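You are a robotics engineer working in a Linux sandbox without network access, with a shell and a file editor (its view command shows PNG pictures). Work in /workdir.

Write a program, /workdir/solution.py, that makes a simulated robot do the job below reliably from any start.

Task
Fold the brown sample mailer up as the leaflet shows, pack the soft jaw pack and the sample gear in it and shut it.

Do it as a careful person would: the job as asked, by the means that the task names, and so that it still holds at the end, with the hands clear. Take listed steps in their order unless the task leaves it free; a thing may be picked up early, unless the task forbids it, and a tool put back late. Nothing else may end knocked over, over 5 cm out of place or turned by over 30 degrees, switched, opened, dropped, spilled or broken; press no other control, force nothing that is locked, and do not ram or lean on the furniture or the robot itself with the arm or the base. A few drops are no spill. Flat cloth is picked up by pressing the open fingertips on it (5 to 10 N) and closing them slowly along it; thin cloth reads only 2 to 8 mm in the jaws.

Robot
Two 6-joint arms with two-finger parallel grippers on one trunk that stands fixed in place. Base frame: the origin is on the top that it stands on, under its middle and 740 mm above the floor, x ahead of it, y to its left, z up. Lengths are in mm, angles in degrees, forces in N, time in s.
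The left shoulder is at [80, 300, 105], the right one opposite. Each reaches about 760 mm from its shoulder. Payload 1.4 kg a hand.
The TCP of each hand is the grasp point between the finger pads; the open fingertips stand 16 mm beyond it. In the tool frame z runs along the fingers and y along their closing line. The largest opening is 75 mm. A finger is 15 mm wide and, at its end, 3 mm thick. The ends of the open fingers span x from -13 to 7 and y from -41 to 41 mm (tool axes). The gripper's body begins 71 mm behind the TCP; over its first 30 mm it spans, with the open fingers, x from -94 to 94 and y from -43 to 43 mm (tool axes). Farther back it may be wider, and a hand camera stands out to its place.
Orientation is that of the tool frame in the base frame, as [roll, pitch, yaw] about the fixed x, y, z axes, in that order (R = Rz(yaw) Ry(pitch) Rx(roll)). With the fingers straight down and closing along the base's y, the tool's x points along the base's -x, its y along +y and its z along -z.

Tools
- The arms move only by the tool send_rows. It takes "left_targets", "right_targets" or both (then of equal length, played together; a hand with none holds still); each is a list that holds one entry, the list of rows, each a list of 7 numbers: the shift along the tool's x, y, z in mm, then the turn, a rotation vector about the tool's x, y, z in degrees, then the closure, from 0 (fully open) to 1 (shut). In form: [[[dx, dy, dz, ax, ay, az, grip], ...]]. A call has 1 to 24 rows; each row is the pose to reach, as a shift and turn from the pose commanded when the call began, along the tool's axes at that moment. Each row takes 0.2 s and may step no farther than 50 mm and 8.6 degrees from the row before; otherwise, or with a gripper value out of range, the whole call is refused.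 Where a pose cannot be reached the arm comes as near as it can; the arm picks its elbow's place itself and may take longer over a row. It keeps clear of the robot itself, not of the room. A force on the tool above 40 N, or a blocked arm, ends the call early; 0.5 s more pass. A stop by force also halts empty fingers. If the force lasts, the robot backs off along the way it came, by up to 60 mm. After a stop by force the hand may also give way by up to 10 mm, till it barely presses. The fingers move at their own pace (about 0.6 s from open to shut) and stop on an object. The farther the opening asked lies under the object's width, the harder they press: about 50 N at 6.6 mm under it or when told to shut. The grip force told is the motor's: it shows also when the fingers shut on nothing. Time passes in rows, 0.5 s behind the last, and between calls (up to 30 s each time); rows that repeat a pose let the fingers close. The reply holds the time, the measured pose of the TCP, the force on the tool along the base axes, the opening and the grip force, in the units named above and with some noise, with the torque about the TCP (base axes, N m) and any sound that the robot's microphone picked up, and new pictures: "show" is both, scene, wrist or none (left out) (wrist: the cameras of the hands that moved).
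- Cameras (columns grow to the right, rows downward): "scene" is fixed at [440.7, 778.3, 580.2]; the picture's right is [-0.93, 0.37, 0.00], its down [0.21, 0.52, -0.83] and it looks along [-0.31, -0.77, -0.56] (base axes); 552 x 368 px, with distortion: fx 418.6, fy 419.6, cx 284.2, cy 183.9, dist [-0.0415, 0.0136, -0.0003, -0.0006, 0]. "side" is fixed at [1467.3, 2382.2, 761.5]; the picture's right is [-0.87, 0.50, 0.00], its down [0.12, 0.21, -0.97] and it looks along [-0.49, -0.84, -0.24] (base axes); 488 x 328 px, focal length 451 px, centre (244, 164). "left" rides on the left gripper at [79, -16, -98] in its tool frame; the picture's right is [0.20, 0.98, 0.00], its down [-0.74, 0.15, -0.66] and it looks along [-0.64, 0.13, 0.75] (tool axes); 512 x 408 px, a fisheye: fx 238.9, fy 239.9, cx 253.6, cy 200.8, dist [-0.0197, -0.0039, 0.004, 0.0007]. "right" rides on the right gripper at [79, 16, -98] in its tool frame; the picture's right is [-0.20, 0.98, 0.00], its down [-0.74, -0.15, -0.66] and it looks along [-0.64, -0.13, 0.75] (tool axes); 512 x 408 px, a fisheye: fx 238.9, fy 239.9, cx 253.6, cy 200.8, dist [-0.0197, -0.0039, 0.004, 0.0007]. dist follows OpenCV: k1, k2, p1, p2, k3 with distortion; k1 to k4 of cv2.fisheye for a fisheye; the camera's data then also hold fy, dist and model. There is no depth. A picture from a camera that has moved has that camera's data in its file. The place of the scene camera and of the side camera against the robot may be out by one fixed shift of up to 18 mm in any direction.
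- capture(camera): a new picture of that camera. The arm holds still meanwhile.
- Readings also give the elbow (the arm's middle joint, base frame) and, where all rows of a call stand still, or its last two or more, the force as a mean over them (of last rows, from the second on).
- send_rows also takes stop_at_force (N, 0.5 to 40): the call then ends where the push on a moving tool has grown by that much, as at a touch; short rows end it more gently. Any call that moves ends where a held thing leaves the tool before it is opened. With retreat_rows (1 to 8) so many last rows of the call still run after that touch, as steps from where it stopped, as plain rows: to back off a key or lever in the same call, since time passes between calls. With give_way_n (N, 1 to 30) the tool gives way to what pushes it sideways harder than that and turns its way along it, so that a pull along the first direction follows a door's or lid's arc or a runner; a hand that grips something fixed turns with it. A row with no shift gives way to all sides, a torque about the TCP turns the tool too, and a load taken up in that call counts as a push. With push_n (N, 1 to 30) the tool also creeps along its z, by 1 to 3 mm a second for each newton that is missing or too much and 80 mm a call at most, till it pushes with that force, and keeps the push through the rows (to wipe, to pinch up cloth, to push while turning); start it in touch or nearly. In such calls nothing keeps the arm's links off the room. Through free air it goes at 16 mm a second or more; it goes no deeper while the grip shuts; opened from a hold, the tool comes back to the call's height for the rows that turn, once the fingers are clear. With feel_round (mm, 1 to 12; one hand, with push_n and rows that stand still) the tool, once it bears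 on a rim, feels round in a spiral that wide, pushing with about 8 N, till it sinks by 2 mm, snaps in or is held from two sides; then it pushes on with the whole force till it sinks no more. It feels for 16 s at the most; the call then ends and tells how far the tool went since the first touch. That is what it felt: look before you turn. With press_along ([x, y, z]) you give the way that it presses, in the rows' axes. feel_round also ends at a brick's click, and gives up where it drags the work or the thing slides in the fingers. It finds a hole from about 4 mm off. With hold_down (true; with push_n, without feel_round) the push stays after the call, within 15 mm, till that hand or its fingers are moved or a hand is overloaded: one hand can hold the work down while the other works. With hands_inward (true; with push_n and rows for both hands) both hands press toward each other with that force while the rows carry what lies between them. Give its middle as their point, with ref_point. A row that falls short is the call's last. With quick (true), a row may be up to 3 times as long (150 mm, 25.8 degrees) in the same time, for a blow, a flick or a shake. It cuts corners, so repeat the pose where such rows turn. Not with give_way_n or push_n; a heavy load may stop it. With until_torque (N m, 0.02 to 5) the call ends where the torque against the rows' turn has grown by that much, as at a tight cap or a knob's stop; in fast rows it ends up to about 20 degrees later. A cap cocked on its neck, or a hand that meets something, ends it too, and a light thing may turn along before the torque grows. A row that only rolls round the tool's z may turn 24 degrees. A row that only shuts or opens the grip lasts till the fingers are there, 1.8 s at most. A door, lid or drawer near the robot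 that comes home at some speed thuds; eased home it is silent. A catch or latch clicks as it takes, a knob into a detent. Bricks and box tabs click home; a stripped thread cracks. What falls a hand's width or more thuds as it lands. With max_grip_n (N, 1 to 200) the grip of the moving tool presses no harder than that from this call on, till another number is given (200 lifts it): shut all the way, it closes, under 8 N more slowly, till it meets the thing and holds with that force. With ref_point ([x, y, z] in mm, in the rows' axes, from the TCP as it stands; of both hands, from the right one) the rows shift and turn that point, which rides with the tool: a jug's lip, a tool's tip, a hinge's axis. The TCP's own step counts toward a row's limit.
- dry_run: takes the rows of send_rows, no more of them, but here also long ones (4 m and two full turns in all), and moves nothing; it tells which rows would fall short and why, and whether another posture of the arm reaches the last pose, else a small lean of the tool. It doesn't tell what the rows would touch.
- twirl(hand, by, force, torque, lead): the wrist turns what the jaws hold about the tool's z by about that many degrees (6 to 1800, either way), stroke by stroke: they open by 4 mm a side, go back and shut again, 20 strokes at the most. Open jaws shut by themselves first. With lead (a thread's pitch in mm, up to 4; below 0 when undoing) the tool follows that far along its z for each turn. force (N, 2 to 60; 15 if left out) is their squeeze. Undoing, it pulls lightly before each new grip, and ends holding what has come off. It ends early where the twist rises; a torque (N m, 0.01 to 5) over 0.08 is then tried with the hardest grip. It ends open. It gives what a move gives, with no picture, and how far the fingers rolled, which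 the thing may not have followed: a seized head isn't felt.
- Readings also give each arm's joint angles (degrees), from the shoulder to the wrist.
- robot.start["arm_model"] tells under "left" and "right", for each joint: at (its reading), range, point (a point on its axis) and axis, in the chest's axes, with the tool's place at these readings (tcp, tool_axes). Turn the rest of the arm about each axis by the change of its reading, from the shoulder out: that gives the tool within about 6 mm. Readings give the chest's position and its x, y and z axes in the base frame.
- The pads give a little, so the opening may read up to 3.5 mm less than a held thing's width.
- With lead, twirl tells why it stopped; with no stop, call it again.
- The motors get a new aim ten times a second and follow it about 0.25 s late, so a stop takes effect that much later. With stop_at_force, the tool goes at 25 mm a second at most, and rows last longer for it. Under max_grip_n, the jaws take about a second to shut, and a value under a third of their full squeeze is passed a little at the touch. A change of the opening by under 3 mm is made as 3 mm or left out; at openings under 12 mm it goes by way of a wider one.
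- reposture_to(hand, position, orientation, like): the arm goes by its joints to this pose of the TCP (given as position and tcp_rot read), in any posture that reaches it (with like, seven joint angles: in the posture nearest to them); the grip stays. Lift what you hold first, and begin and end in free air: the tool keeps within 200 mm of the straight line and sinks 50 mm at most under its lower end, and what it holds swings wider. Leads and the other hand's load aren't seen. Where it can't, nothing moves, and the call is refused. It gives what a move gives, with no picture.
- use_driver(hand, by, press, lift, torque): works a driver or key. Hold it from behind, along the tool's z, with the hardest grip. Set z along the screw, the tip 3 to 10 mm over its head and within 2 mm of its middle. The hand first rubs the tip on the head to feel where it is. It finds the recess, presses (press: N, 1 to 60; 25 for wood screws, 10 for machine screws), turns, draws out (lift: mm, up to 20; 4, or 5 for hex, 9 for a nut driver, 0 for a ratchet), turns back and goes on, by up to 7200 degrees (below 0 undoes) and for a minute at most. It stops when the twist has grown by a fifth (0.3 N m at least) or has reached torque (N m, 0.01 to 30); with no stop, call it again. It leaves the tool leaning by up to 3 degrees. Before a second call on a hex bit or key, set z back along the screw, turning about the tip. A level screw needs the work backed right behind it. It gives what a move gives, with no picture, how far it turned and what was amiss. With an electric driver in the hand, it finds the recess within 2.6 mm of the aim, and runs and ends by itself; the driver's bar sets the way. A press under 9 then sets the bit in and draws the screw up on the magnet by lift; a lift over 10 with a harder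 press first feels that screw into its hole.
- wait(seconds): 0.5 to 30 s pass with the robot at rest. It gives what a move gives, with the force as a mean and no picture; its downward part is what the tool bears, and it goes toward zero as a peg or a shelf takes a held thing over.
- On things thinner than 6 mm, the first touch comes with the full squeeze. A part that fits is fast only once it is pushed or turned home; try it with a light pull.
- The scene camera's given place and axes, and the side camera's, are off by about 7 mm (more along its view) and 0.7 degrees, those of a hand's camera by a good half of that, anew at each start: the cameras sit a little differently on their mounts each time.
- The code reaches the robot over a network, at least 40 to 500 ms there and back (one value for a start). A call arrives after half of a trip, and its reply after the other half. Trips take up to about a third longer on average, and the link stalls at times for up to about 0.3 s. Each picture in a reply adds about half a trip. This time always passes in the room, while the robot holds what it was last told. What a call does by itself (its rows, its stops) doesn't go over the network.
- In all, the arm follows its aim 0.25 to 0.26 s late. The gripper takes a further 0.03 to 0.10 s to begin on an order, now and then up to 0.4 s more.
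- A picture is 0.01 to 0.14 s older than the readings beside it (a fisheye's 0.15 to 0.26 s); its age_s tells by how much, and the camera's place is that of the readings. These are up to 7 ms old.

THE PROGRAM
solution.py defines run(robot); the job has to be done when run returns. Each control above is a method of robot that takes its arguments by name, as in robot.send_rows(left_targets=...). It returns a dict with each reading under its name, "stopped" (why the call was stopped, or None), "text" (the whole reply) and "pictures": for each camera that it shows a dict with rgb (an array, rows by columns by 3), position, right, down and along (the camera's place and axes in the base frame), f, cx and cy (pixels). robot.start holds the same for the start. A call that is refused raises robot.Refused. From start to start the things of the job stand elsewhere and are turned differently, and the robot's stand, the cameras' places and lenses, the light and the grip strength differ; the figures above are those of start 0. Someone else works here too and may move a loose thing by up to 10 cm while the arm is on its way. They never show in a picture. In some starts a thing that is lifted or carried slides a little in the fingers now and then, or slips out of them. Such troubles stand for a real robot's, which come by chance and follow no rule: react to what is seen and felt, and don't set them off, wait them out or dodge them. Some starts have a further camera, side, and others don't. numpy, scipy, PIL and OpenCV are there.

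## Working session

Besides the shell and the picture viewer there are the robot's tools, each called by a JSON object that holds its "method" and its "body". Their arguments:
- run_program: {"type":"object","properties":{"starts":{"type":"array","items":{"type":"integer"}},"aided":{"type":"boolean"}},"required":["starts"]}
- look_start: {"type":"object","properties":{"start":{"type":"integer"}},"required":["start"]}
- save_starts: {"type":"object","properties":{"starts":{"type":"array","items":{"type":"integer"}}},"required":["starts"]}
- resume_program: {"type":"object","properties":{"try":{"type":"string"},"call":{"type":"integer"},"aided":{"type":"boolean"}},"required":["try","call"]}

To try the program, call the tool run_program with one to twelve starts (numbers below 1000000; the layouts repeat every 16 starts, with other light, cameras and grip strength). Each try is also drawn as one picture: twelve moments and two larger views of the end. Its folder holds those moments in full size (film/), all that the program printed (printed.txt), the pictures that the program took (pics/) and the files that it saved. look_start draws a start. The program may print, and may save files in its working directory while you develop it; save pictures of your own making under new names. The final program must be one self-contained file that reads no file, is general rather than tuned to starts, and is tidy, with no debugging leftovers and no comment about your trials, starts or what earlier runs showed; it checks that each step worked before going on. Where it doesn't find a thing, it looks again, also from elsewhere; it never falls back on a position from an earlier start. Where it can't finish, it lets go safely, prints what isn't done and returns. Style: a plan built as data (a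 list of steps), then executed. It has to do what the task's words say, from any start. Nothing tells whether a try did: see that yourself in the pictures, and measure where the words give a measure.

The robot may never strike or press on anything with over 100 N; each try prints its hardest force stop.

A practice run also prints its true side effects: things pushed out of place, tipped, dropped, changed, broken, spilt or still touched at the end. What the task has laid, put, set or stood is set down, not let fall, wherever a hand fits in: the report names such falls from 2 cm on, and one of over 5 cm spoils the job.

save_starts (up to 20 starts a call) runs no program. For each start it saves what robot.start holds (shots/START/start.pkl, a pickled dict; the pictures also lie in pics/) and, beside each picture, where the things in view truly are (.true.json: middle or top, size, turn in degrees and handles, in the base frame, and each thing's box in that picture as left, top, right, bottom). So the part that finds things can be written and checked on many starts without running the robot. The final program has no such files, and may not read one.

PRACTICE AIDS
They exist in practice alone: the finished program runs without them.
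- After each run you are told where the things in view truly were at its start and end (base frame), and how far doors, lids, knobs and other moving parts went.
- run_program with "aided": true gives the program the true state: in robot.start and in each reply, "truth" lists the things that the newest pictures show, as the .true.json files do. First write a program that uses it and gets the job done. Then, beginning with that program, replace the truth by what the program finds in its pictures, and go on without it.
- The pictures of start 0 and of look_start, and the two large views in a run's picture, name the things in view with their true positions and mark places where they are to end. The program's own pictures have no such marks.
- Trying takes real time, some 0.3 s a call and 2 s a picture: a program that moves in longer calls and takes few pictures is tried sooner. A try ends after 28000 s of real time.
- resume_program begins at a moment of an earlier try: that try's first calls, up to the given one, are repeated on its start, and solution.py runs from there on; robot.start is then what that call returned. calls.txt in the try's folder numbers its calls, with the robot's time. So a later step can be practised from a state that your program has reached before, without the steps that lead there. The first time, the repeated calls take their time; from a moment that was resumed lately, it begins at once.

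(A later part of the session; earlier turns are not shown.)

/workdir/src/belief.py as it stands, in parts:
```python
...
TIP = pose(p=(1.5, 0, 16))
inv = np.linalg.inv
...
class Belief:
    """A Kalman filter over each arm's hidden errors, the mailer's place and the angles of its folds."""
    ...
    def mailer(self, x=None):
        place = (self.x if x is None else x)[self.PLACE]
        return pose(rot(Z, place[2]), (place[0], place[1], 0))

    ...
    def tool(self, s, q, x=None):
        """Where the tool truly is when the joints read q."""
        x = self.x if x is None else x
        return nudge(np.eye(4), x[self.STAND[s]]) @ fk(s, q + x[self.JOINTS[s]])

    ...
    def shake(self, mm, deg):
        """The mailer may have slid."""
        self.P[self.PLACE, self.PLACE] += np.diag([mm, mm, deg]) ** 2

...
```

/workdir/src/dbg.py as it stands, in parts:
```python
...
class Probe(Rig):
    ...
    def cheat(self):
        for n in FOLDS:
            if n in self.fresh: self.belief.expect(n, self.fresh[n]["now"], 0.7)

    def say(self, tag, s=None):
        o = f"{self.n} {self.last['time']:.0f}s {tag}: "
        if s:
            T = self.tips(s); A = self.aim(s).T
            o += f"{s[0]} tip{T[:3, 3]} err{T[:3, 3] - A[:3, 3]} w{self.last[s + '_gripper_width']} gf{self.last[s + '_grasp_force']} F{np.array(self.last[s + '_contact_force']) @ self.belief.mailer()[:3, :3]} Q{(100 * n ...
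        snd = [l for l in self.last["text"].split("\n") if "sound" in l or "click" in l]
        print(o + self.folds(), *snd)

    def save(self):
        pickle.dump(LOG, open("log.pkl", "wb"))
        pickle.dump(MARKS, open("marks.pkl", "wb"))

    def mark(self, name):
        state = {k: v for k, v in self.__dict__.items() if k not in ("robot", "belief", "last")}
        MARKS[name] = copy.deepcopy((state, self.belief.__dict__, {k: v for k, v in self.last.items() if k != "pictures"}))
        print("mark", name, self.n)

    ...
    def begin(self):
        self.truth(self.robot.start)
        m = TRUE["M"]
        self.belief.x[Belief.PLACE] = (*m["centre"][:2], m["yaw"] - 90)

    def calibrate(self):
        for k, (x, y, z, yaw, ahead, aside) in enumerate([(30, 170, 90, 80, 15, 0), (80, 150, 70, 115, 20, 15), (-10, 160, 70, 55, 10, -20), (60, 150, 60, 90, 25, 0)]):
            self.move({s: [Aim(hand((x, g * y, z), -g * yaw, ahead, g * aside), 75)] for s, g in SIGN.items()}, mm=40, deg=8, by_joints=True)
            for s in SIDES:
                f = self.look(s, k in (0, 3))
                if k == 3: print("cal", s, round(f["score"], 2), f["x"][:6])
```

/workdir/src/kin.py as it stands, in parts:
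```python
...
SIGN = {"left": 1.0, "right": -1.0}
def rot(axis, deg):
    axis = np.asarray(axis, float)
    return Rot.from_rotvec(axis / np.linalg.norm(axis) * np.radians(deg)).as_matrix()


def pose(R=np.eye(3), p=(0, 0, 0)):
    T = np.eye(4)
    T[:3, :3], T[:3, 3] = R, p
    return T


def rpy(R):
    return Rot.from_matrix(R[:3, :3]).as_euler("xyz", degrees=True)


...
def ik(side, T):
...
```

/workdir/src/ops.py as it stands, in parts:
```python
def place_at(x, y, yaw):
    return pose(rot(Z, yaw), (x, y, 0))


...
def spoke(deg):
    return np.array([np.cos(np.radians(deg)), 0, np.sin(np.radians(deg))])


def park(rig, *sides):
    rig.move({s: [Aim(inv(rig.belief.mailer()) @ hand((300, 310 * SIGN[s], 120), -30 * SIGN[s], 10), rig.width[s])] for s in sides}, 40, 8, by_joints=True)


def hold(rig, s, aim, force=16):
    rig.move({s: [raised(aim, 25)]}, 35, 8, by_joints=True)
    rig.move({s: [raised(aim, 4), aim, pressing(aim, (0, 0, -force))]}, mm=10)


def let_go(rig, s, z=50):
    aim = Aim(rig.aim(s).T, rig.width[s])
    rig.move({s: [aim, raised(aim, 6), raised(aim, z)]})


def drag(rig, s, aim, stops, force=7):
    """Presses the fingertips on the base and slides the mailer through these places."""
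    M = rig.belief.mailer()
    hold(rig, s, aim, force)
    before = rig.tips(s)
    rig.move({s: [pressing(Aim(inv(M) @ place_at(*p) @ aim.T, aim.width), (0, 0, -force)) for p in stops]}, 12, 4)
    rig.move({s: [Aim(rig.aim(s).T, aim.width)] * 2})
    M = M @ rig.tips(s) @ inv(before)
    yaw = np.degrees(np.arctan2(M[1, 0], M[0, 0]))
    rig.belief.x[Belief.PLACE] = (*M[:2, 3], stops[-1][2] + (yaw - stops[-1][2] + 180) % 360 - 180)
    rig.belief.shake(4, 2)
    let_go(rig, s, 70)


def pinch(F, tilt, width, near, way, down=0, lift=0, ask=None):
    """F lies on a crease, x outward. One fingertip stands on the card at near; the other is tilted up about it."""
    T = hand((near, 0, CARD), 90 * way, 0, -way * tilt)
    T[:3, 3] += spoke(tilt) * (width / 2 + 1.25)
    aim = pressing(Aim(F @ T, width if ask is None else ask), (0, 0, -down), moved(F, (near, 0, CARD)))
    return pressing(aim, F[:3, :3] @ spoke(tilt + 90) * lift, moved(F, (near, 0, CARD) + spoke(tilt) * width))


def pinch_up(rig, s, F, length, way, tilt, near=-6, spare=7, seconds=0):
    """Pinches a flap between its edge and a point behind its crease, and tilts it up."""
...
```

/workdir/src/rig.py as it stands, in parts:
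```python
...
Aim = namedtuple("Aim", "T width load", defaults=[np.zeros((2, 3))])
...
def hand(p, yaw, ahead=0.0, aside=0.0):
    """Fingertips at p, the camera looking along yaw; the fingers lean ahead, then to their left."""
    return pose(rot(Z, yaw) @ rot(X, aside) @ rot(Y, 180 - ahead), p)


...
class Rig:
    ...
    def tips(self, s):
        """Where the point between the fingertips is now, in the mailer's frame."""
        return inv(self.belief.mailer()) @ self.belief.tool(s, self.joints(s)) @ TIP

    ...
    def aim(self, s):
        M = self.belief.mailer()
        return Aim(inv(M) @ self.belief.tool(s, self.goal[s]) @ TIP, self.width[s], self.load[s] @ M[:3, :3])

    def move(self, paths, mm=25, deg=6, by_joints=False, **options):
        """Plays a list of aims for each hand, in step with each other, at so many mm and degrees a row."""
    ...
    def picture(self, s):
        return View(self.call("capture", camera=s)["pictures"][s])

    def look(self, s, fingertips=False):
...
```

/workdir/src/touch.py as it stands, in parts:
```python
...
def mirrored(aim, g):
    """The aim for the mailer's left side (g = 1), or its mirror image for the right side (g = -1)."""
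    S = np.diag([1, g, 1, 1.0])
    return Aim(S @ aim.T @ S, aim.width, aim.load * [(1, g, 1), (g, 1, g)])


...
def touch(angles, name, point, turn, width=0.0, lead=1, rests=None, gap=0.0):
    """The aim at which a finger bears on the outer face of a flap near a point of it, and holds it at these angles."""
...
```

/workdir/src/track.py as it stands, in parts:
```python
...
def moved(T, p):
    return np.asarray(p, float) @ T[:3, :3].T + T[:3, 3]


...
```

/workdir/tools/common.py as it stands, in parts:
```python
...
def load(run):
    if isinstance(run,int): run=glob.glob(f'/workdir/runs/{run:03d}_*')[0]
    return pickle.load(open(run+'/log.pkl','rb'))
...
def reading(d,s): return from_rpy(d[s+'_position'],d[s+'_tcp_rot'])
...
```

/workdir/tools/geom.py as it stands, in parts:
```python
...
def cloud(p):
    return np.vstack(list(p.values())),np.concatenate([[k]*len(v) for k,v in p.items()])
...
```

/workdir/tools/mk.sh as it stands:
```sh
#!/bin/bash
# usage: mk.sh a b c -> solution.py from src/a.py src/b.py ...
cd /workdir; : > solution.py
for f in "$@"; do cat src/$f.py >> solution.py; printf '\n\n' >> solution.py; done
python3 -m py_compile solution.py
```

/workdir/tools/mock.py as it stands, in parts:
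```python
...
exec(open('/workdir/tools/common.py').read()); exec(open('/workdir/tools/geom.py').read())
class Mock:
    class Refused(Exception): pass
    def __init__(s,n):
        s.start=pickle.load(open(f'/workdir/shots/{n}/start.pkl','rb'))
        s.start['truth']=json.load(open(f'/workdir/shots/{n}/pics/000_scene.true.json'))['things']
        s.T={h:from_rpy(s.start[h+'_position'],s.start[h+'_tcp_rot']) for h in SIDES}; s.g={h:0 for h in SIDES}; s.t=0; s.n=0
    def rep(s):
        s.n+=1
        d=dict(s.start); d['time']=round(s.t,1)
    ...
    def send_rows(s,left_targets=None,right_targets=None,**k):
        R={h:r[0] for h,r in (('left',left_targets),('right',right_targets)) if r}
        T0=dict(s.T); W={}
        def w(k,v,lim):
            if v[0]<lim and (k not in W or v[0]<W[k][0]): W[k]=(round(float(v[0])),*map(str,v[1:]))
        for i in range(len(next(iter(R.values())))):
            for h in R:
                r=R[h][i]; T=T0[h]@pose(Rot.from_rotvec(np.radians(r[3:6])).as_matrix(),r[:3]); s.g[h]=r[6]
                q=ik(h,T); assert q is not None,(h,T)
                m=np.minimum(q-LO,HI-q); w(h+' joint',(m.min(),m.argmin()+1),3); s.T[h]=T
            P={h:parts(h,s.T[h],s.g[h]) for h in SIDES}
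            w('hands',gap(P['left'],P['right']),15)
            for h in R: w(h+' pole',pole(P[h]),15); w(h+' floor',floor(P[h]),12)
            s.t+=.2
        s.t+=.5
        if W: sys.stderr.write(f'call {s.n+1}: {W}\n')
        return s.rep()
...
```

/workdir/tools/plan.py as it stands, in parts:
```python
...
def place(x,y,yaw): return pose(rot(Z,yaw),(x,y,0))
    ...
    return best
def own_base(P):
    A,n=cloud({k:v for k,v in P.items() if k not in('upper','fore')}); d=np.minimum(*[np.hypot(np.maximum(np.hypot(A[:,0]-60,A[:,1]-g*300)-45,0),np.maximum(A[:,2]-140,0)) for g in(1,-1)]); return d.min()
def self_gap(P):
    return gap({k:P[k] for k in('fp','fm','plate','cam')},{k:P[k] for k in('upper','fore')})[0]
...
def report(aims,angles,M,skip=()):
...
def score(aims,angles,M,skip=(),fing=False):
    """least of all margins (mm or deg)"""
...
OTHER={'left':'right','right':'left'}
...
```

{"method": "run_program", "body": {"starts": [4], "aided": true}}

```text
start 4: the program crashed; ended at 18 s after 11 calls; force stops 0; side effects: none; picture: runs/018_start4/film.png
truly, at the start (base frame, mm): brown sample mailer middle [217.0, 94.0, 2.0], turned 108.0 degrees; soft jaw pack middle [228.0, 372.0, 10.0], turned 27.0 degrees; brown sample mailer inside top [213.0, 93.0, 3.0], turned 108.0 degrees; sample gear middle [283.0, -300.0, 9.0], turned 20.0 degrees; thumb nut middle [315.0, -388.0, 7.0], turned 90.0 degrees; brown sample mailer right front ear middle [260.0, 235.0, 2.0], turned to -0.0 degrees (shut 90.0, open 0.0); thumb nut middle [250.0, -388.0, 7.0], turned 90.0 degrees; brown sample mailer front wall middle [299.0, 122.0, 2.0], turned to 0.0 degrees (shut 90.0, open 0.0); saddle clamp middle [255.0, -468.0, 8.0], turned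 97.0 degrees; brown sample mailer right outer wall middle [176.0, 216.0, 2.0], turned to 0.0 degrees (shut 90.0, open 0.0); brown sample mailer right wall top middle [166.0, 248.0, 2.0], turned to -0.0 degrees (shut 90.0, open 0.0); ribbed hand grip middle [165.0, -379.0, 24.0], turned 90.0 degrees; brown sample mailer left inner wall middle [279.0, -92.0, 2.0], turned to 0.0 degrees (shut 90.0, open 0.0); brown sample mailer right inner wall middle [155.0, 280.0, 2.0], turned to 0.0 degrees (shut 90.0, open 0.0); knob holder middle [165.0, -378.0, 4.0], turned 90.0 degrees; brown sample mailer left wall top middle [269.0, -60.0, 2.0], turned to 0.0 degrees (shut 90.0, open 0.0)
truly, at the end (base frame, mm): brown sample mailer middle [217.0, 94.0, 2.0], turned 108.0 degrees; soft jaw pack middle [228.0, 372.0, 10.0], turned 27.0 degrees; brown sample mailer inside top [213.0, 93.0, 3.0], turned 108.0 degrees; sample gear middle [283.0, -300.0, 9.0], turned 20.0 degrees; brown sample mailer right wall top middle [166.0, 248.0, 2.0], turned to -0.0 degrees (shut 90.0, open 0.0); brown sample mailer left wall top middle [269.0, -60.0, 2.0], turned to 0.0 degrees (shut 90.0, open 0.0); brown sample mailer right inner wall middle [155.0, 280.0, 2.0], turned to 0.0 degrees (shut 90.0, open 0.0); brown sample mailer left inner wall middle [279.0, -92.0, 2.0], turned to 0.0 degrees (shut 90.0, open 0.0); brown sample mailer right outer wall middle [176.0, 216.0, 2.0], turned to 0.0 degrees (shut 90.0, open 0.0); brown sample mailer left outer wall middle [258.0, -28.0, 2.0], turned to 0.0 degrees (shut 90.0, open 0.0); brown sample mailer right front ear middle [260.0, 235.0, 2.0], turned to -0.0 degrees (shut 90.0, open 0.0); brown sample mailer left front ear middle [336.0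, 7.0, 2.0], turned to -0.0 degrees (shut 90.0, open 0.0); brown sample mailer left back ear middle [174.0, -47.0, 2.0], turned to 0.0 degrees (shut 90.0, open 0.0); brown sample mailer right back ear middle [98.0, 181.0, 2.0], turned to 0.0 degrees (shut 90.0, open 0.0); brown sample mailer left lid wing middle [88.0, -65.0, 2.0], turned to 0.0 degrees (shut 90.0, open 0.0); brown sample mailer front wall middle [299.0, 122.0, 2.0], turned to 0.0 degrees (shut 90.0, open 0.0)
truly, parts that move: brown sample mailer right front ear turns from 90 (shut) to 0 (open) degrees: -0 at the start, -0 to -0 on the way, -0 at the end; brown sample mailer front wall turns from 90 (shut) to 0 (open) degrees: 0 at the start, 0 to 0 on the way, 0 at the end; brown sample mailer right outer wall turns from 90 (shut) to 0 (open) degrees: 0 at the start, 0 to 0 on the way, 0 at the end; brown sample mailer right wall top turns from 90 (shut) to 0 (open) degrees: -0 at the start, -0 to -0 on the way, -0 at the end; brown sample mailer left inner wall turns from 90 (shut) to 0 (open) degrees: 0 at the start, 0 to 0 on the way, 0 at the end; brown sample mailer right inner wall turns from 90 (shut) to 0 (open) degrees: 0 at the start, 0 to 0 on the way, 0 at the end; brown sample mailer left wall top turns from 90 (shut) to 0 (open) degrees: 0 at the start, 0 to 0 on the way, 0 at the end; brown sample mailer left outer wall turns from 90 (shut) to 0 (open) degrees: 0 at the start, 0 to 0 on the way, 0 at the end
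Traceback (most recent call last):
  File "solution.py", line 791, in run
    r.begin(); r.calibrate()
               ~~~~~~~~~~~^^
  File "solution.py", line 710, in calibrate
    self.move({s: [Aim(hand((x, g * y, z), -g * yaw, ahead, g * aside), 75)] for s, g in SIGN.items()}, mm=40, deg=8, by_joints=True)
    ~~~~~~~~~^^^^^^^^^^^^^^^^^^^^^^^^^^^^^^^^^^^^^^^^^^^^^^^^^^^^^^^^^^^^^^^^^^^^^^^^^^^^^^^^^^^^^^^^^^^^^^^^^^^^^^^^^^^^^^^^^^^^^^^^
  File "solution.py", line 539, in move
    return self.send(rows, **options)
           ~~~~~~~~~^^^^^^^^^^^^^^^^^
  File "solution.py", line 566, in send
    raise Trouble(reply["stopped"] or [line for line in reply["text"].split("\n") if "out of reach" in line][0])
<run_path>.Trouble: left hand out of reach, approached as far as the arm can: row 11 (row 11: the arm would meet the robot's body; short by 6.0 mm and 5.0 degrees)
```

```bash
cd /workdir && python3 - <<'E'
s=open('src/dbg.py').read()
s=s.replace("self.move({s: [Aim(hand((x, g * y, z), -g * yaw, ahead, g * aside), 75)] for s, g in SIGN.items()}, mm=40, deg=8, by_joints=True)",
"M = self.belief.mailer()\n            self.move({s: [Aim(inv(M) @ hand((255 + x, 0.6 * M[1, 3] + g * y, z), -g * yaw, ahead, g * aside), 75)] for s, g in SIGN.items()}, mm=40, deg=8, by_joints=True)")
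open('src/dbg.py','w').write(s)
s=open('tools/mock.py').read()
s=s.replace("for h in R: w(h+' pole'","for h in R: w(h+' own base',(own_base(P[h]),''),25); w(h+' pole'")
s=s.replace("class Mock:","""def own_base(P):
    A,n=cloud({k:v for k,v in P.items() if k not in('upper','fore')}); d=np.minimum(*[np.hypot(np.maximum(np.hypot(A[:,0]-60,A[:,1]-g*300)-45,0),np.maximum(A[:,2]-140,0)) for g in(1,-1)]); return d.min()
class Mock:""")
open('tools/mock.py','w').write(s)
E
tools/mk.sh kin cam model track belief rig touch dbg ops e9 && python3 tools/mock.py 4
```

```text
mock done 44 calls 50 scall 31: {'left joint': (2, '4')}
call 38: {'left floor': (-13, 'plate')}
call 42: {'left floor': (3, 'plate')}
```

{"method": "run_program", "body": {"starts": [4], "aided": true}}

```text
start 4: the program ran to its end; ended at 83 s after 44 calls; force stops 0; side effects: none; picture: runs/019_start4/film.png
truly, at the start (base frame, mm): brown sample mailer middle [217.0, 94.0, 2.0], turned 108.0 degrees; soft jaw pack middle [228.0, 372.0, 10.0], turned 27.0 degrees; brown sample mailer inside top [213.0, 93.0, 3.0], turned 108.0 degrees; sample gear middle [283.0, -300.0, 9.0], turned 20.0 degrees; thumb nut middle [315.0, -388.0, 7.0], turned 90.0 degrees; brown sample mailer right front ear middle [260.0, 235.0, 2.0], turned to -0.0 degrees (shut 90.0, open 0.0); thumb nut middle [250.0, -388.0, 7.0], turned 90.0 degrees; brown sample mailer front wall middle [299.0, 122.0, 2.0], turned to 0.0 degrees (shut 90.0, open 0.0); saddle clamp middle [255.0, -468.0, 8.0], turned 97.0 degrees; brown sample mailer right outer wall middle [176.0, 216.0, 2.0], turned to 0.0 degrees (shut 90.0, open 0.0); brown sample mailer right wall top middle [166.0, 248.0, 2.0], turned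 to -0.0 degrees (shut 90.0, open 0.0); ribbed hand grip middle [165.0, -379.0, 24.0], turned 90.0 degrees; brown sample mailer left inner wall middle [279.0, -92.0, 2.0], turned to 0.0 degrees (shut 90.0, open 0.0); brown sample mailer right inner wall middle [155.0, 280.0, 2.0], turned to 0.0 degrees (shut 90.0, open 0.0); knob holder middle [165.0, -378.0, 4.0], turned 90.0 degrees; brown sample mailer left wall top middle [269.0, -60.0, 2.0], turned to 0.0 degrees (shut 90.0, open 0.0)
truly, at the end (base frame, mm): brown sample mailer middle [273.0, 89.0, 2.0], turned 109.0 degrees; soft jaw pack middle [228.0, 372.0, 10.0], turned 27.0 degrees; brown sample mailer inside top [270.0, 88.0, 3.0], turned 109.0 degrees; sample gear middle [283.0, -300.0, 9.0], turned 20.0 degrees; brown sample mailer left front ear middle [394.0, 4.0, 2.0], turned to 0.2 degrees (shut 90.0, open 0.0); brown sample mailer left outer wall middle [316.0, -32.0, 2.0], turned to 0.0 degrees (shut 90.0, open 0.0); brown sample mailer left wall top middle [327.0, -64.0, 2.0], turned to 0.0 degrees (shut 90.0, open 0.0); brown sample mailer front wall middle [355.0, 118.0, 2.0], turned to 0.0 degrees (shut 90.0, open 0.0); brown sample mailer left inner wall middle [338.0, -96.0, 2.0], turned to 0.0 degrees (shut 90.0, open 0.0); thumb nut middle [315.0, -388.0, 7.0], turned 90.0 degrees; thumb nut middle [250.0, -388.0, 7.0], turned 90.0 degrees; brown sample mailer left back ear middle [232.0, -52.0, 2.0], turned to 0.2 degrees (shut 90.0, open 0.0); ribbed hand grip middle [165.0, -379.0, 24.0], turned 90.0 degrees; brown sample mailer back wall middle [191.0, 61.0, 2.0], turned to -0.0 degrees (shut 90.0, open 0.0); knob holder middle [165.0, -378.0, 4.0], turned 90.0 degrees; saddle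 clamp middle [255.0, -468.0, 8.0], turned 97.0 degrees
truly, parts that move: brown sample mailer right front ear turns from 90 (shut) to 0 (open) degrees: -0 at the start, -0 to 0.2 on the way, 0.2 at the end; brown sample mailer front wall turns from 90 (shut) to 0 (open) degrees: 0 at the start, 0 to 0.2 on the way, 0 at the end; brown sample mailer right outer wall turns from 90 (shut) to 0 (open) degrees: 0 at the start, -0.1 to 0.1 on the way, 0.1 at the end; brown sample mailer right wall top turns from 90 (shut) to 0 (open) degrees: -0 at the start, -0 to 1 on the way, 0.9 at the end; brown sample mailer left inner wall turns from 90 (shut) to 0 (open) degrees: 0 at the start, 0 to 0 on the way, 0 at the end; brown sample mailer right inner wall turns from 90 (shut) to 0 (open) degrees: 0 at the start, 0 to 0 on the way, -0 at the end; brown sample mailer left wall top turns from 90 (shut) to 0 (open) degrees: 0 at the start, 0 to 0 on the way, 0 at the end; brown sample mailer left outer wall turns from 90 (shut) to 0 (open) degrees: 0 at the start, 0 to 0.1 on the way, 0 at the end
cal left 0.79 [-0.3 -0.  -0.3  0.  -0.1 -0.1]
cal right 0.86 [ 0.1  0.   0.  -0.1  0.1 -0. ]
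[264.4  98.5  90.3]
22 41s dragged: M[272.0, 86.0, 2.0] 19.0 t0 
0.09066666666666667 [264.4  98.5  90.3]
mark p1 22
27 50s pinched: l tip[95.7 40.1  2.8] err[10.6  0.1  1.6] w52.4 gf3.2 F[ 1.8  0.1 20.9] Q[-2 20  2] M[272.0, 86.0, 2.0] 19.0 t0 
29 52s tilted: l tip[76.8 40.3 23.3] err[ 2.1  0.3 -2.6] w50.9 gf0.1 F[4.6 1.7 9.7] Q[1 5 0] M[273.0, 80.0, 2.0] 18.0 t0 lt=1
32 58s free: M[274.0, 77.0, 2.0] 18.0 t0 
mark front 32
37 68s pinched: l tip[ -93.4 -102.1    5.6] err[-9.5 -0.1  4.3] w48.8 gf0.0 F[ 2.3  0.1 16. ] Q[-3 20  6] M[274.0, 77.0, 2.0] 18.0 t0 
39 71s tilted: l tip[ -68.4 -104.6   24.7] err[-0.7 -2.6 -4.9] w48.1 gf0.0 F[-4.2  1.2  9.6] Q[-2  9 -1] M[274.0, 87.0, 2.0] 19.0 t0 
41 76s held: l tip[ -68.1 -104.6   24.6] err[-0.5 -2.6 -5. ] w48.1 gf0.2 F[-3.3  0.3  9.4] Q[-4  7  1] M[274.0, 88.0, 2.0] 19.0 t0 
44 82s free: M[273.0, 89.0, 2.0] 19.0 t0 
mark back 44
```

```bash
cd /workdir && cat $(ls -d runs/0* | tail -1)/printed.txt | cut -c1-200
```

```text
cal left 0.79 [-0.3 -0.  -0.3  0.  -0.1 -0.1]
cal right 0.86 [ 0.1  0.   0.  -0.1  0.1 -0. ]
[264.4  98.5  90.3]
22 41s dragged: M[272.0, 86.0, 2.0] 19.0 t0 
0.09066666666666667 [264.4  98.5  90.3]
mark p1 22
27 50s pinched: l tip[95.7 40.1  2.8] err[10.6  0.1  1.6] w52.4 gf3.2 F[ 1.8  0.1 20.9] Q[-2 20  2] M[272.0, 86.0, 2.0] 19.0 t0 
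29 52s tilted: l tip[76.8 40.3 23.3] err[ 2.1  0.3 -2.6] w50.9 gf0.1 F[4.6 1.7 9.7] Q[1 5 0] M[273.0, 80.0, 2.0] 18.0 t0 lt=1
32 58s free: M[274.0, 77.0, 2.0] 18.0 t0 
mark front 32
37 68s pinched: l tip[ -93.4 -102.1    5.6] err[-9.5 -0.1  4.3] w48.8 gf0.0 F[ 2.3  0.1 16. ] Q[-3 20  6] M[274.0, 77.0, 2.0] 18.0 t0 
39 71s tilted: l tip[ -68.4 -104.6   24.7] err[-0.7 -2.6 -4.9] w48.1 gf0.0 F[-4.2  1.2  9.6] Q[-2  9 -1] M[274.0, 87.0, 2.0] 19.0 t0 
41 76s held: l tip[ -68.1 -104.6   24.6] err[-0.5 -2.6 -5. ] w48.1 gf0.2 F[-3.3  0.3  9.4] Q[-4  7  1] M[274.0, 88.0, 2.0] 19.0 t0 
44 82s free: M[273.0, 89.0, 2.0] 19.0 t0 
mark back 44
```

View /workdir/runs/019_start4/film.png

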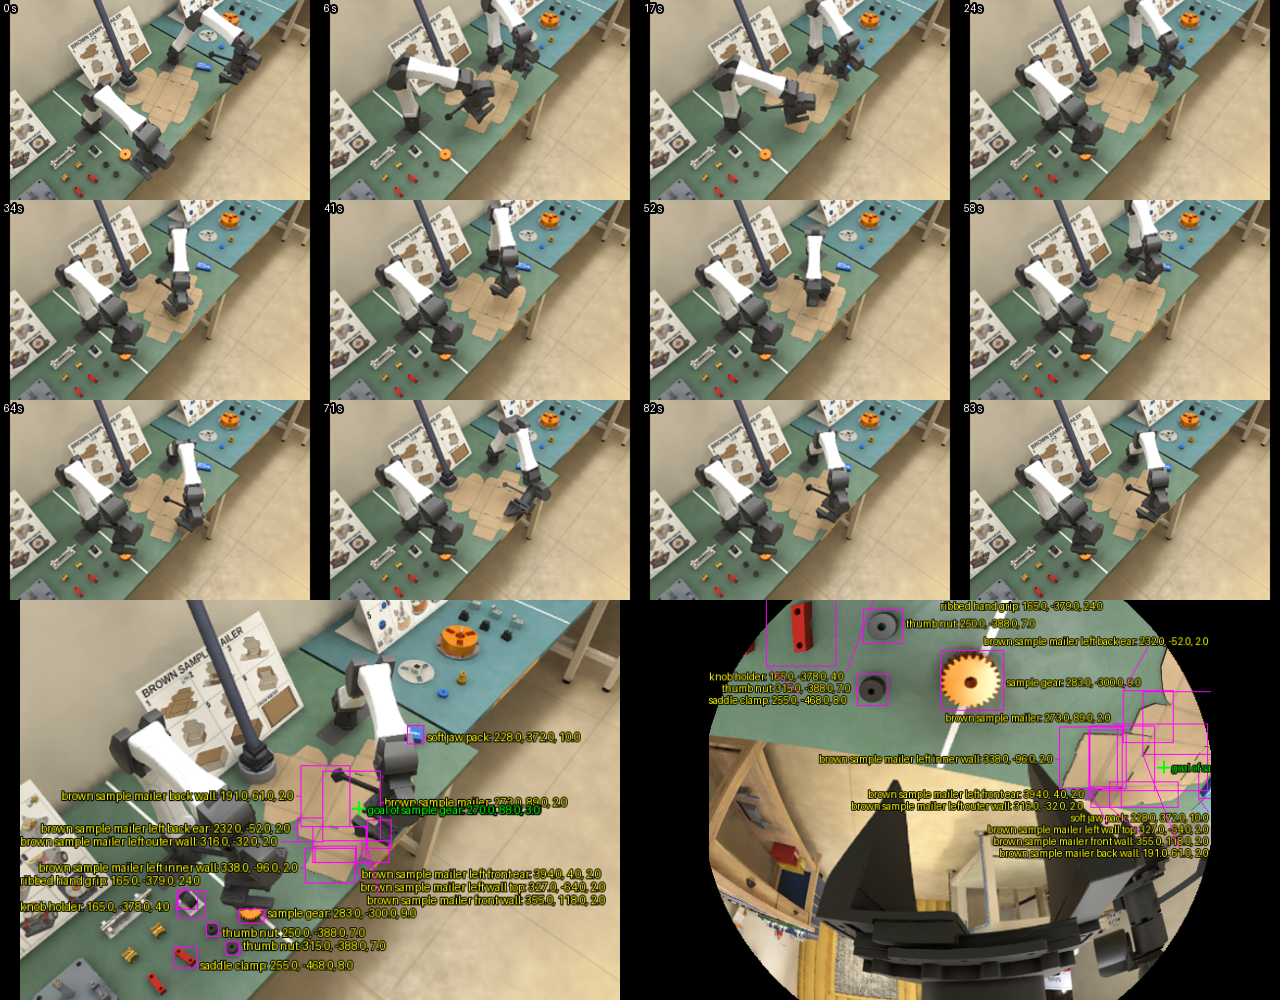

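```bash
cd /workdir && python3 - <<'E'
exec(open('tools/common.py').read())
for l in load(19)[14:22]:
    d=l['d']; B=Belief(l['mounts']); B.x=l['x']
    if 'left_position' in d:
        T=B.tool('left',ik('left',reading(d,'left')))@TIP
        print(l['n'],l['name'],d['time'],T[:3,3],'fingers z',moved(T,[(0,37.5,0),(0,-37.5,0)])[:,2],rpy(T),d['left_contact_force'],d['left_torque'])
E
```

```text
15 send_rows 24.1 [314.1 206.3  59.9] fingers z [60.  59.8] [179.8  25.3  89.7] [0.3, -0.5, 0.7] [0.01, 0.02, -0.05]
16 send_rows 26.3 [223.5  91.1  26.5] fingers z [26.8 26.1] [179.5   0.3 108.4] [0.7, -0.2, 0.3] [-0.01, 0.02, -0.03]
17 send_rows 28.4 [221.4  93.3   4.6] fingers z [4.6 4.5] [179.9  -0.2 108.4] [1.7, 0.6, 11.6] [-0.11, 0.38, 0.02]
18 send_rows 34.3 [261.1  49.    7.2] fingers z [8.4 6.1] [178.3  -5.6 170.7] [-2.8, 1.0, 4.9] [-0.22, -0.18, -0.06]
19 send_rows 37.0 [272.3  79.6   7.6] fingers z [ 4.7 10.4] [-175.7    2.6 -179.4] [0.6, -4.3, 9.0] [0.25, 0.03, 0.06]
20 send_rows 38.7 [263.8  96.5   5.6] fingers z [4.8 6.4] [-178.8    0.9 -179.7] [1.8, -0.7, 1.4] [-0.03, -0.02, -0.01]
21 send_rows 40.8 [260.5 100.3  75.4] fingers z [75.2 75.5] [-179.8    0.   180. ] [-1.1, -0.3, 0.9] [-0.05, -0.02, -0.02]
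```

```bash
cd /workdir && python3 - <<'E'
s=open('src/ops.py').read()
a=s.index('def drag('); b=s.index('def pinch(')
s=s[:a]+'''def drag(rig, s, aim, to):
    """Presses the fingertips on the base and either slides the mailer to a place or turns it there."""
    D = inv(rig.belief.mailer()) @ place_at(*to)
    way, turn = D[:3, 3], to[2] - rig.belief.x[Belief.PLACE][2]
    force = 14 if turn else 6
    load = np.array([(0, 0, -force), (0, 0, 0)]) + 0.5 * force * np.array([way / max(np.linalg.norm(way), 1), Z * np.sign(turn) * aim.width / 2000])
    hold(rig, s, aim, force)
    rig.move({s: [Aim(aim.T, aim.width, load), Aim(D @ aim.T, aim.width, load)]}, 12, 5)
    rig.say("dragged", s); print(rpy(rig.tips(s)))
    rig.move({s: [Aim(D @ aim.T, aim.width)]})
    rig.belief.x[Belief.PLACE] = to
    rig.belief.shake(4, 2)
    let_go(rig, s, 70)


'''+s[b:]
open('src/ops.py','w').write(s)
s=open('src/dbg.py').read()
s=s.replace("    def say(",'''    def relook(self, s):
        """takes the place from the truth roughly, then looks"""
        self.picture(s); self.cheat(); m = self.fresh["M"]; old = self.belief.x[Belief.PLACE].copy()
        self.belief.x[Belief.PLACE] = (*m["centre"][:2], old[2] + (m["yaw"] - 90 - old[2] + 90) % 180 - 90); self.belief.shake(2, 1)
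        f = self.look(s); self.say(f"expected {old} seen {self.belief.x[Belief.PLACE]} score {f['score']:.2f}")

    def say(''')
open('src/dbg.py','w').write(s)
E
cat > src/e9.py <<'E'
def run(robot):
    r = Probe(robot)
    try:
        r.begin(); r.calibrate()
        park(r, "right")
        r.mark("cal")
        A = Aim(hand((0, 0, 3), -90, 0), 75); P = lambda: r.belief.x[Belief.PLACE]
        drag(r, "left", A, (285, 35, P()[2])); r.relook("left")
        drag(r, "left", A, (*P()[:2], 90)); r.relook("left")
        drag(r, "left", A, (260, 100, P()[2])); r.relook("left")
        if abs(P()[2] - 90) > 3: drag(r, "left", A, (*P()[:2], 90)); r.relook("left")
        r.mark("p1")
        pinch_up(r, "left", pose(p=(57, 40, 0)), 61, -1, 44)
        r.belief.shake(2, 1)
        r.mark("front")
        pinch_up(r, "left", pose(rot(Z, 180), (-57, -102, 0)), 58.5, 1, 58, spare=5, seconds=4)
        r.mark("back")
    finally:
        r.save()
E
sed -i 's/if .Rig. in G:/if "Probe" in G: G["Probe"].relook=lambda s,*a:[s.call("capture",camera="left") for _ in "ab"]\n    if "Rig" in G:/' tools/mock.py
tools/mk.sh kin cam model track belief rig touch dbg ops e9 && python3 tools/mock.py 4
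```

```text
mock done 58 calls 61 scall 45: {'left joint': (2, '4')}
call 52: {'left floor': (-13, 'plate')}
call 56: {'left floor': (2, 'plate')}
```

{"method": "run_program", "body": {"starts": [4], "aided": true}}

```text
start 4: the program crashed; ended at 103 s after 58 calls; force stops 0; side effects: sample box left dust is still touched; sample box left back ear is still touched; picture: runs/020_start4/film.png
truly, at the start (base frame, mm): brown sample mailer middle [217.0, 94.0, 2.0], turned 108.0 degrees; soft jaw pack middle [228.0, 372.0, 10.0], turned 27.0 degrees; brown sample mailer inside top [213.0, 93.0, 3.0], turned 108.0 degrees; sample gear middle [283.0, -300.0, 9.0], turned 20.0 degrees; thumb nut middle [315.0, -388.0, 7.0], turned 90.0 degrees; brown sample mailer right front ear middle [260.0, 235.0, 2.0], turned to -0.0 degrees (shut 90.0, open 0.0); thumb nut middle [250.0, -388.0, 7.0], turned 90.0 degrees; brown sample mailer front wall middle [299.0, 122.0, 2.0], turned to 0.0 degrees (shut 90.0, open 0.0); saddle clamp middle [255.0, -468.0, 8.0], turned 97.0 degrees; brown sample mailer right outer wall middle [176.0, 216.0, 2.0], turned to 0.0 degrees (shut 90.0, open 0.0); brown sample mailer right wall top middle [166.0, 248.0, 2.0], turned to -0.0 degrees (shut 90.0, open 0.0); ribbed hand grip middle [165.0, -379.0, 24.0], turned 90.0 degrees; brown sample mailer left inner wall middle [279.0, -92.0, 2.0], turned to 0.0 degrees (shut 90.0, open 0.0); brown sample mailer right inner wall middle [155.0, 280.0, 2.0], turned to 0.0 degrees (shut 90.0, open 0.0); knob holder middle [165.0, -378.0, 4.0], turned 90.0 degrees; brown sample mailer left wall top middle [269.0, -60.0, 2.0], turned to 0.0 degrees (shut 90.0,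 open 0.0)
truly, at the end (base frame, mm): brown sample mailer middle [256.0, 88.0, 2.0], turned 114.0 degrees; soft jaw pack middle [228.0, 372.0, 10.0], turned 27.0 degrees; brown sample mailer inside top [253.0, 86.0, 3.0], turned 114.0 degrees; sample gear middle [283.0, -300.0, 9.0], turned 20.0 degrees; brown sample mailer left back ear middle [228.0, -57.0, 2.0], turned to 0.0 degrees (shut 90.0, open 0.0); brown sample mailer left lid wing middle [144.0, -83.0, 2.0], turned to -0.0 degrees (shut 90.0, open 0.0); brown sample mailer left outer wall middle [309.0, -30.0, 2.0], turned to 0.1 degrees (shut 90.0, open 0.0); brown sample mailer back wall middle [177.0, 52.0, 2.0], turned to 0.0 degrees (shut 90.0, open 0.0); brown sample mailer left wall top middle [323.0, -61.0, 2.0], turned to 0.0 degrees (shut 90.0, open 0.0); brown sample mailer lid middle [99.0, 17.0, 2.0], turned to 0.1 degrees (shut 90.0, open 0.0); brown sample mailer left inner wall middle [337.0, -91.0, 2.0], turned to -0.0 degrees (shut 90.0, open 0.0); thumb nut middle [315.0, -388.0, 7.0], turned 90.0 degrees; thumb nut middle [250.0, -388.0, 7.0], turned 90.0 degrees; brown sample mailer left front ear middle [383.0, 14.0, 7.0], turned to 0.0 degrees (shut 90.0, open 0.0); ribbed hand grip middle [165.0, -379.0, 24.0], turned 90.0 degrees; brown sample mailer tuck flap middle [25.0, -17.0, 2.0], turned to -0.0 degrees (shut 90.0, open 0.0)
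truly, parts that move: brown sample mailer right front ear turns from 90 (shut) to 0 (open) degrees: -0 at the start, -0 to -0 on the way, 0 at the end; brown sample mailer front wall turns from 90 (shut) to 0 (open) degrees: 0 at the start, 0 to 10.3 on the way, 10.3 at the end; brown sample mailer right outer wall turns from 90 (shut) to 0 (open) degrees: 0 at the start, 0 to 0.7 on the way, 0.4 at the end; brown sample mailer right wall top turns from 90 (shut) to 0 (open) degrees: -0 at the start, -0.1 to -0 on the way, -0.1 at the end; brown sample mailer left inner wall turns from 90 (shut) to 0 (open) degrees: 0 at the start, 0 to 0 on the way, -0 at the end; brown sample mailer right inner wall turns from 90 (shut) to 0 (open) degrees: 0 at the start, -0.1 to 0 on the way, -0.1 at the end; brown sample mailer left wall top turns from 90 (shut) to 0 (open) degrees: 0 at the start, 0 to 0 on the way, 0 at the end; brown sample mailer left outer wall turns from 90 (shut) to 0 (open) degrees: 0 at the start, 0 to 0.2 on the way, 0.1 at the end
0.2  3.1] w75.0 gf0.0 F[-2.1  4.4  6.7] Q[ 1  9 -1] M[217.0, 94.0, 2.0] 18.0 t0 
[179.9   0.   89.6]
22 35s expected [285.   35.   18.5] seen [260.1  57.4  18.6] score 0.97: M[255.0, 60.0, 2.0] 19.0 t0 
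25 44s dragged: l tip[ 1.4 -0.6  2.7] err[ 1.4 -0.6 -0.3] w74.8 gf0.1 F[-0.1 -0.4 13.5] Q[-17  10 -21] M[255.0, 60.0, 2.0] 19.0 t0 
[-179.9    0.6  161.7]
29 48s expected [260.1  57.4  90. ] seen [264.   54.4  20.4] score 1.00: M[258.0, 57.0, 2.0] 20.0 t0 
32 57s dragged: l tip[13.1 42.6  3.4] err[ 0.9 -1.6  0.4] w75.0 gf0.1 F[ 1.8 -4.2  7.1] Q[-4 28  7] M[258.0, 57.0, 2.0] 20.0 t0 
[179.7   0.7  90.5]
36 60s expected [260.  100.   20.4] seen [260.4  86.1  21. ] score 0.93: M[255.0, 88.0, 2.0] 21.0 t0 
39 70s dragged: l tip[ 3.9 -0.4  2.4] err[ 3.9 -0.4 -0.6] w75.0 gf0.1 F[-0.1 -0.7 12.7] Q[ 15  -1 -35] M[255.0, 88.0, 2.0] 21.0 t0 
[180.    1.1 159.2]
43 74s expected [260.4  86.1  90. ] seen [262.   84.2  23.6] score 1.00: M[257.0, 87.0, 2.0] 24.0 t0 
mark p1 43
48 85s pinched: l tip[89.3 38.2  0.9] err[ 4.2 -1.8 -0.3] w56.5 gf12.6 F[ 0.4  1.5 16.2] Q[-2 56  3] M[257.0, 87.0, 2.0] 24.0 t0 
50 88s tilted: l tip[72.7 37.6 21.1] err[-2.1 -2.4 -4.8] w50.4 gf0.2 F[ 1.  -0.9  9.5] Q[ 4  5 -1] M[256.0, 86.0, 2.0] 24.0 t0 front=10
53 93s free: M[255.0, 86.0, 2.0] 24.0 t0 front=10
mark front 53
58 103s pinched: l tip[ -96.7 -101.9    2.4] err[-12.8   0.1   1.1] w48.8 gf1.8 F[-0.5  2.6 16.5] Q[ -3 -21   1] M[255.0, 86.0, 2.0] 24.0 t0 
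Traceback (most recent call last):
  File "solution.py", line 811, in run
    pinch_up(r, "left", pose(rot(Z, 180), (-57, -102, 0)), 58.5, 1, 58, spare=5, seconds=4)
    ~~~~~~~~^^^^^^^^^^^^^^^^^^^^^^^^^^^^^^^^^^^^^^^^^^^^^^^^^^^^^^^^^^^^^^^^^^^^^^^^^^^^^^^
  File "solution.py", line 786, in pinch_up
    rig.move({s: [pinch(F, tilt, w - tilt / 20, near, way, 14, 3, w - 15)]}, 60, 7.9)
    ~~~~~~~~^^^^^^^^^^^^^^^^^^^^^^^^^^^^^^^^^^^^^^^^^^^^^^^^^^^^^^^^^^^^^^^^^^^^^^^^^
  File "solution.py", line 533, in move
    qa, qb = self.solve(s, a.T), self.solve(s, b.T)
                                 ~~~~~~~~~~^^^^^^^^
  File "solution.py", line 515, in solve
    raise Trouble(f"the {s} hand cannot reach {T[:3, 3].round()} {q}")
<run_path>.Trouble: the left hand cannot reach [ -68. -102.   30.] [ 42.4  63.2  48.5 103.3  38.2 -41.4]
```

```bash
cd /workdir
cat >> tools/plan.py <<'E'
exec(open('/workdir/src/touch.py').read()); exec(open('/workdir/src/ops.py').read())
LAY=[(209,88,16),(240,112,-36),(237,88,29),(214,-4,-5),(217,94,18),(210,63,21),(249,28,-16),(292,-7,-9),(221,63,-34),(239,95,21),(252,108,31),(197,-1,25),(242,49,-27),(286,4,-6),(248,22,-18),(251,106,36)]
E
cat > /tmp/s6.py <<'E'
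exec(open('/workdir/tools/plan.py').read())
def P(a,g,y=-55):
    p=np.interp(a,[60,110],[60,54])*spoke(a)+(57,y,1.5)
    return mirrored(Aim(hand(p,90,30)@pose(p=(0,37.5,0)),75),g)
for i,l in enumerate(LAY):
    M=place(*l); o=[]
    for s,g in (('right',1),('left',-1)):
        H=mirrored(Aim(hand((-20,60,3),-90,30),75),g)
        sp=[min(score({s:mirrored(pinch(pose(p=(57,y,0)),t,65,-6,1),g)},{'front':max(t,0)},M) for t in (-3,50)) for y in (-70,-35,35)]
        su=min(score({s:P(a,g),OTHER[s]:H},{'front':a},M) for a in (18,90,135))
        gr=[score({s:mirrored(Aim(hand((66,y,35),90,10,-8),30),g)},{'front':79},M) for y in (-30,)]
        o.append(f"{s[0]} pinch{np.round(sp)} push {su:.0f} grip{np.round(gr)}")
    print(i,l,' | '.join(o))
M=place(260,100,90)
for t in (45,52,58):
  F=pose(rot(Z,180),(-57,-102,0))
  print(' bp',t,report({'left':pinch(F,t,63,-6,1)},{'front':79,'back':max(t+4,0)},M,('back','base')))
for y in (-55,-70):
  H=Aim(hand((35+37.5,y,3),-90,0,3),75)
  for t,e in ((47,13),(90,45),(115,60),(138,70)):
    A={'front':79,'back':t}; a=touch(A,'back',(-112,y),(-90,0,90-e),rests={'back':0})
    print(' push',t,report({'left':H,'right':a},A,M,('base','back')))
E
python3 /tmp/s6.py
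```

```text
0 (209, 88, 16) r pinch[  16.    9. -149.] push -50 grip[32.] | l pinch[13. 21. 23.] push 8 grip[30.]
1 (240, 112, -36) r pinch[ -50.  -58. -149.] push 10 grip[28.] | l pinch[-56. -55. -48.] push 12 grip[34.]
2 (237, 88, 29) r pinch[   6. -149. -149.] push -48 grip[28.] | l pinch[21. 23. 23.] push 10 grip[32.]
3 (214, -4, -5) r pinch[24. 24. 19.] push 17 grip[40.] | l pinch[22. 25. 17.] push 13 grip[40.]
4 (217, 94, 18) r pinch[  13.    5. -149.] push -50 grip[31.] | l pinch[13. 21. 23.] push 8 grip[30.]
5 (210, 63, 21) r pinch[  18.   14. -149.] push -48 grip[34.] | l pinch[22. 23. 23.] push 10 grip[33.]
6 (249, 28, -16) r pinch[23. 23. 11.] push 17 grip[37.] | l pinch[12. 18. 17.] push 17 grip[39.]
7 (292, -7, -9) r pinch[25. 21.  8.] push 17 grip[38.] | l pinch[ 19.  15. -53.] push 17 grip[35.]
8 (221, 63, -34) r pinch[ 12.   8. -58.] push 17 grip[34.] | l pinch[-51. -47.  13.] push 17 grip[39.]
9 (239, 95, 21) r pinch[   7. -149. -149.] push -48 grip[29.] | l pinch[15. 23. 23.] push 10 grip[33.]
10 (252, 108, 31) r pinch[-149 -149 -149] push -49 grip[23.] | l pinch[19. 23. 23.] push 9 grip[32.]
11 (197, -1, 25) r pinch[11. 18. 17.] push 11 grip[39.] | l pinch[25. 24. 20.] push 17 grip[39.]
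12 (242, 49, -27) r pinch[24. 22. 10.] push 17 grip[36.] | l pinch[ 4.  9. 21.] push 17 grip[39.]
13 (286, 4, -6) r pinch[24. 20.  5.] push 17 grip[37.] | l pinch[22. 18.  6.] push 17 grip[37.]
14 (248, 22, -18) r pinch[23. 23. 13.] push 17 grip[38.] | l pinch[12. 19. 16.] push 17 grip[38.]
15 (251, 106, 36) r pinch[-149 -149 -149] push -49 grip[22.] | l pinch[22. 23. 23.] push 9 grip[31.]
 bp 45 l q[ 23  24 108  26  49  31] m32 fl49 po245 ob230 sg80 F0.0:right outer B37.6:plate/front
 bp 52 l q[ 20  24 112  20  42  31] m25 fl41 po248 ob221 sg80 F0.0:right outer B28.6:plate/right front ear
 bp 58 l q[ 18  25 116  13  36  32] m19 fl34 po249 ob214 sg80 F0.0:right outer B21.8:plate/right front ear
 push 47 l q[ 25  17 109  55  93  25] m33 fl79 po240 ob166 sg80 F20.5:front B19.2:plate/front | r q[ 23  27 138 -44  26  62] m9 fl13 po198 ob185 sg66 F2.0:lid B8.4:plate/right wing | hh80 /
 push 90 l q[ 25  17 109  55  93  25] m33 fl79 po240 ob166 sg80 F20.5:front B19.2:plate/front | r q[ 35  18 111  21  55  45] m38 fl80 po201 ob250 sg80 F2.6:lid B25.1:plate/lid | hh67 fm/fp
 push 115 l q[ 25  17 109  55  93  25] m33 fl79 po240 ob166 sg80 F20.5:front B5.6:cyl/tuck | r q[42 26 93 41 68 46] m47 fl90 po201 ob269 sg80 F3.2:lid B39.5:plate/lid | hh44 fm/fp
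 push 138 l q[ 25  17 109  55  93  25] m33 fl79 po240 ob166 sg80 F0.0:lid B0.0:plate/lid | r q[47 35 78 53 76 49] m35 fl85 po194 ob236 sg80 F3.9:lid B56.4:plate/right wing | hh7 motor/motor
 push 47 l q[ 23  20 105  56  93  24] m32 fl79 po244 ob178 sg80 F16.3:right outer B19.2:plate/front | r q[ 22  29 134 -41  25  60] m8 fl13 po211 ob200 sg66 F2.0:lid B8.4:plate/right wing | hh80 /
 push 90 l q[ 23  20 105  56  93  24] m32 fl79 po244 ob178 sg80 F16.3:right outer B19.2:plate/front | r q[ 34  21 107  23  54  43] m37 fl80 po216 ob258 sg80 F2.6:lid B25.1:plate/lid | hh67 fm/fp
 push 115 l q[ 23  20 105  56  93  24] m32 fl79 po244 ob178 sg80 F16.3:right outer B16.3:cyl/tuck | r q[41 28 89 42 68 45] m46 fl88 po211 ob276 sg80 F3.2:lid B39.5:plate/lid | hh44 fm/fp
 push 138 l q[ 23  20 105  56  93  24] m32 fl79 po244 ob178 sg80 F0.0:lid B0.0:plate/lid | r q[45 37 74 55 76 47] m33 fl84 po198 ob245 sg80 F3.9:lid B56.4:plate/right wing | hh7 motor/motor
```

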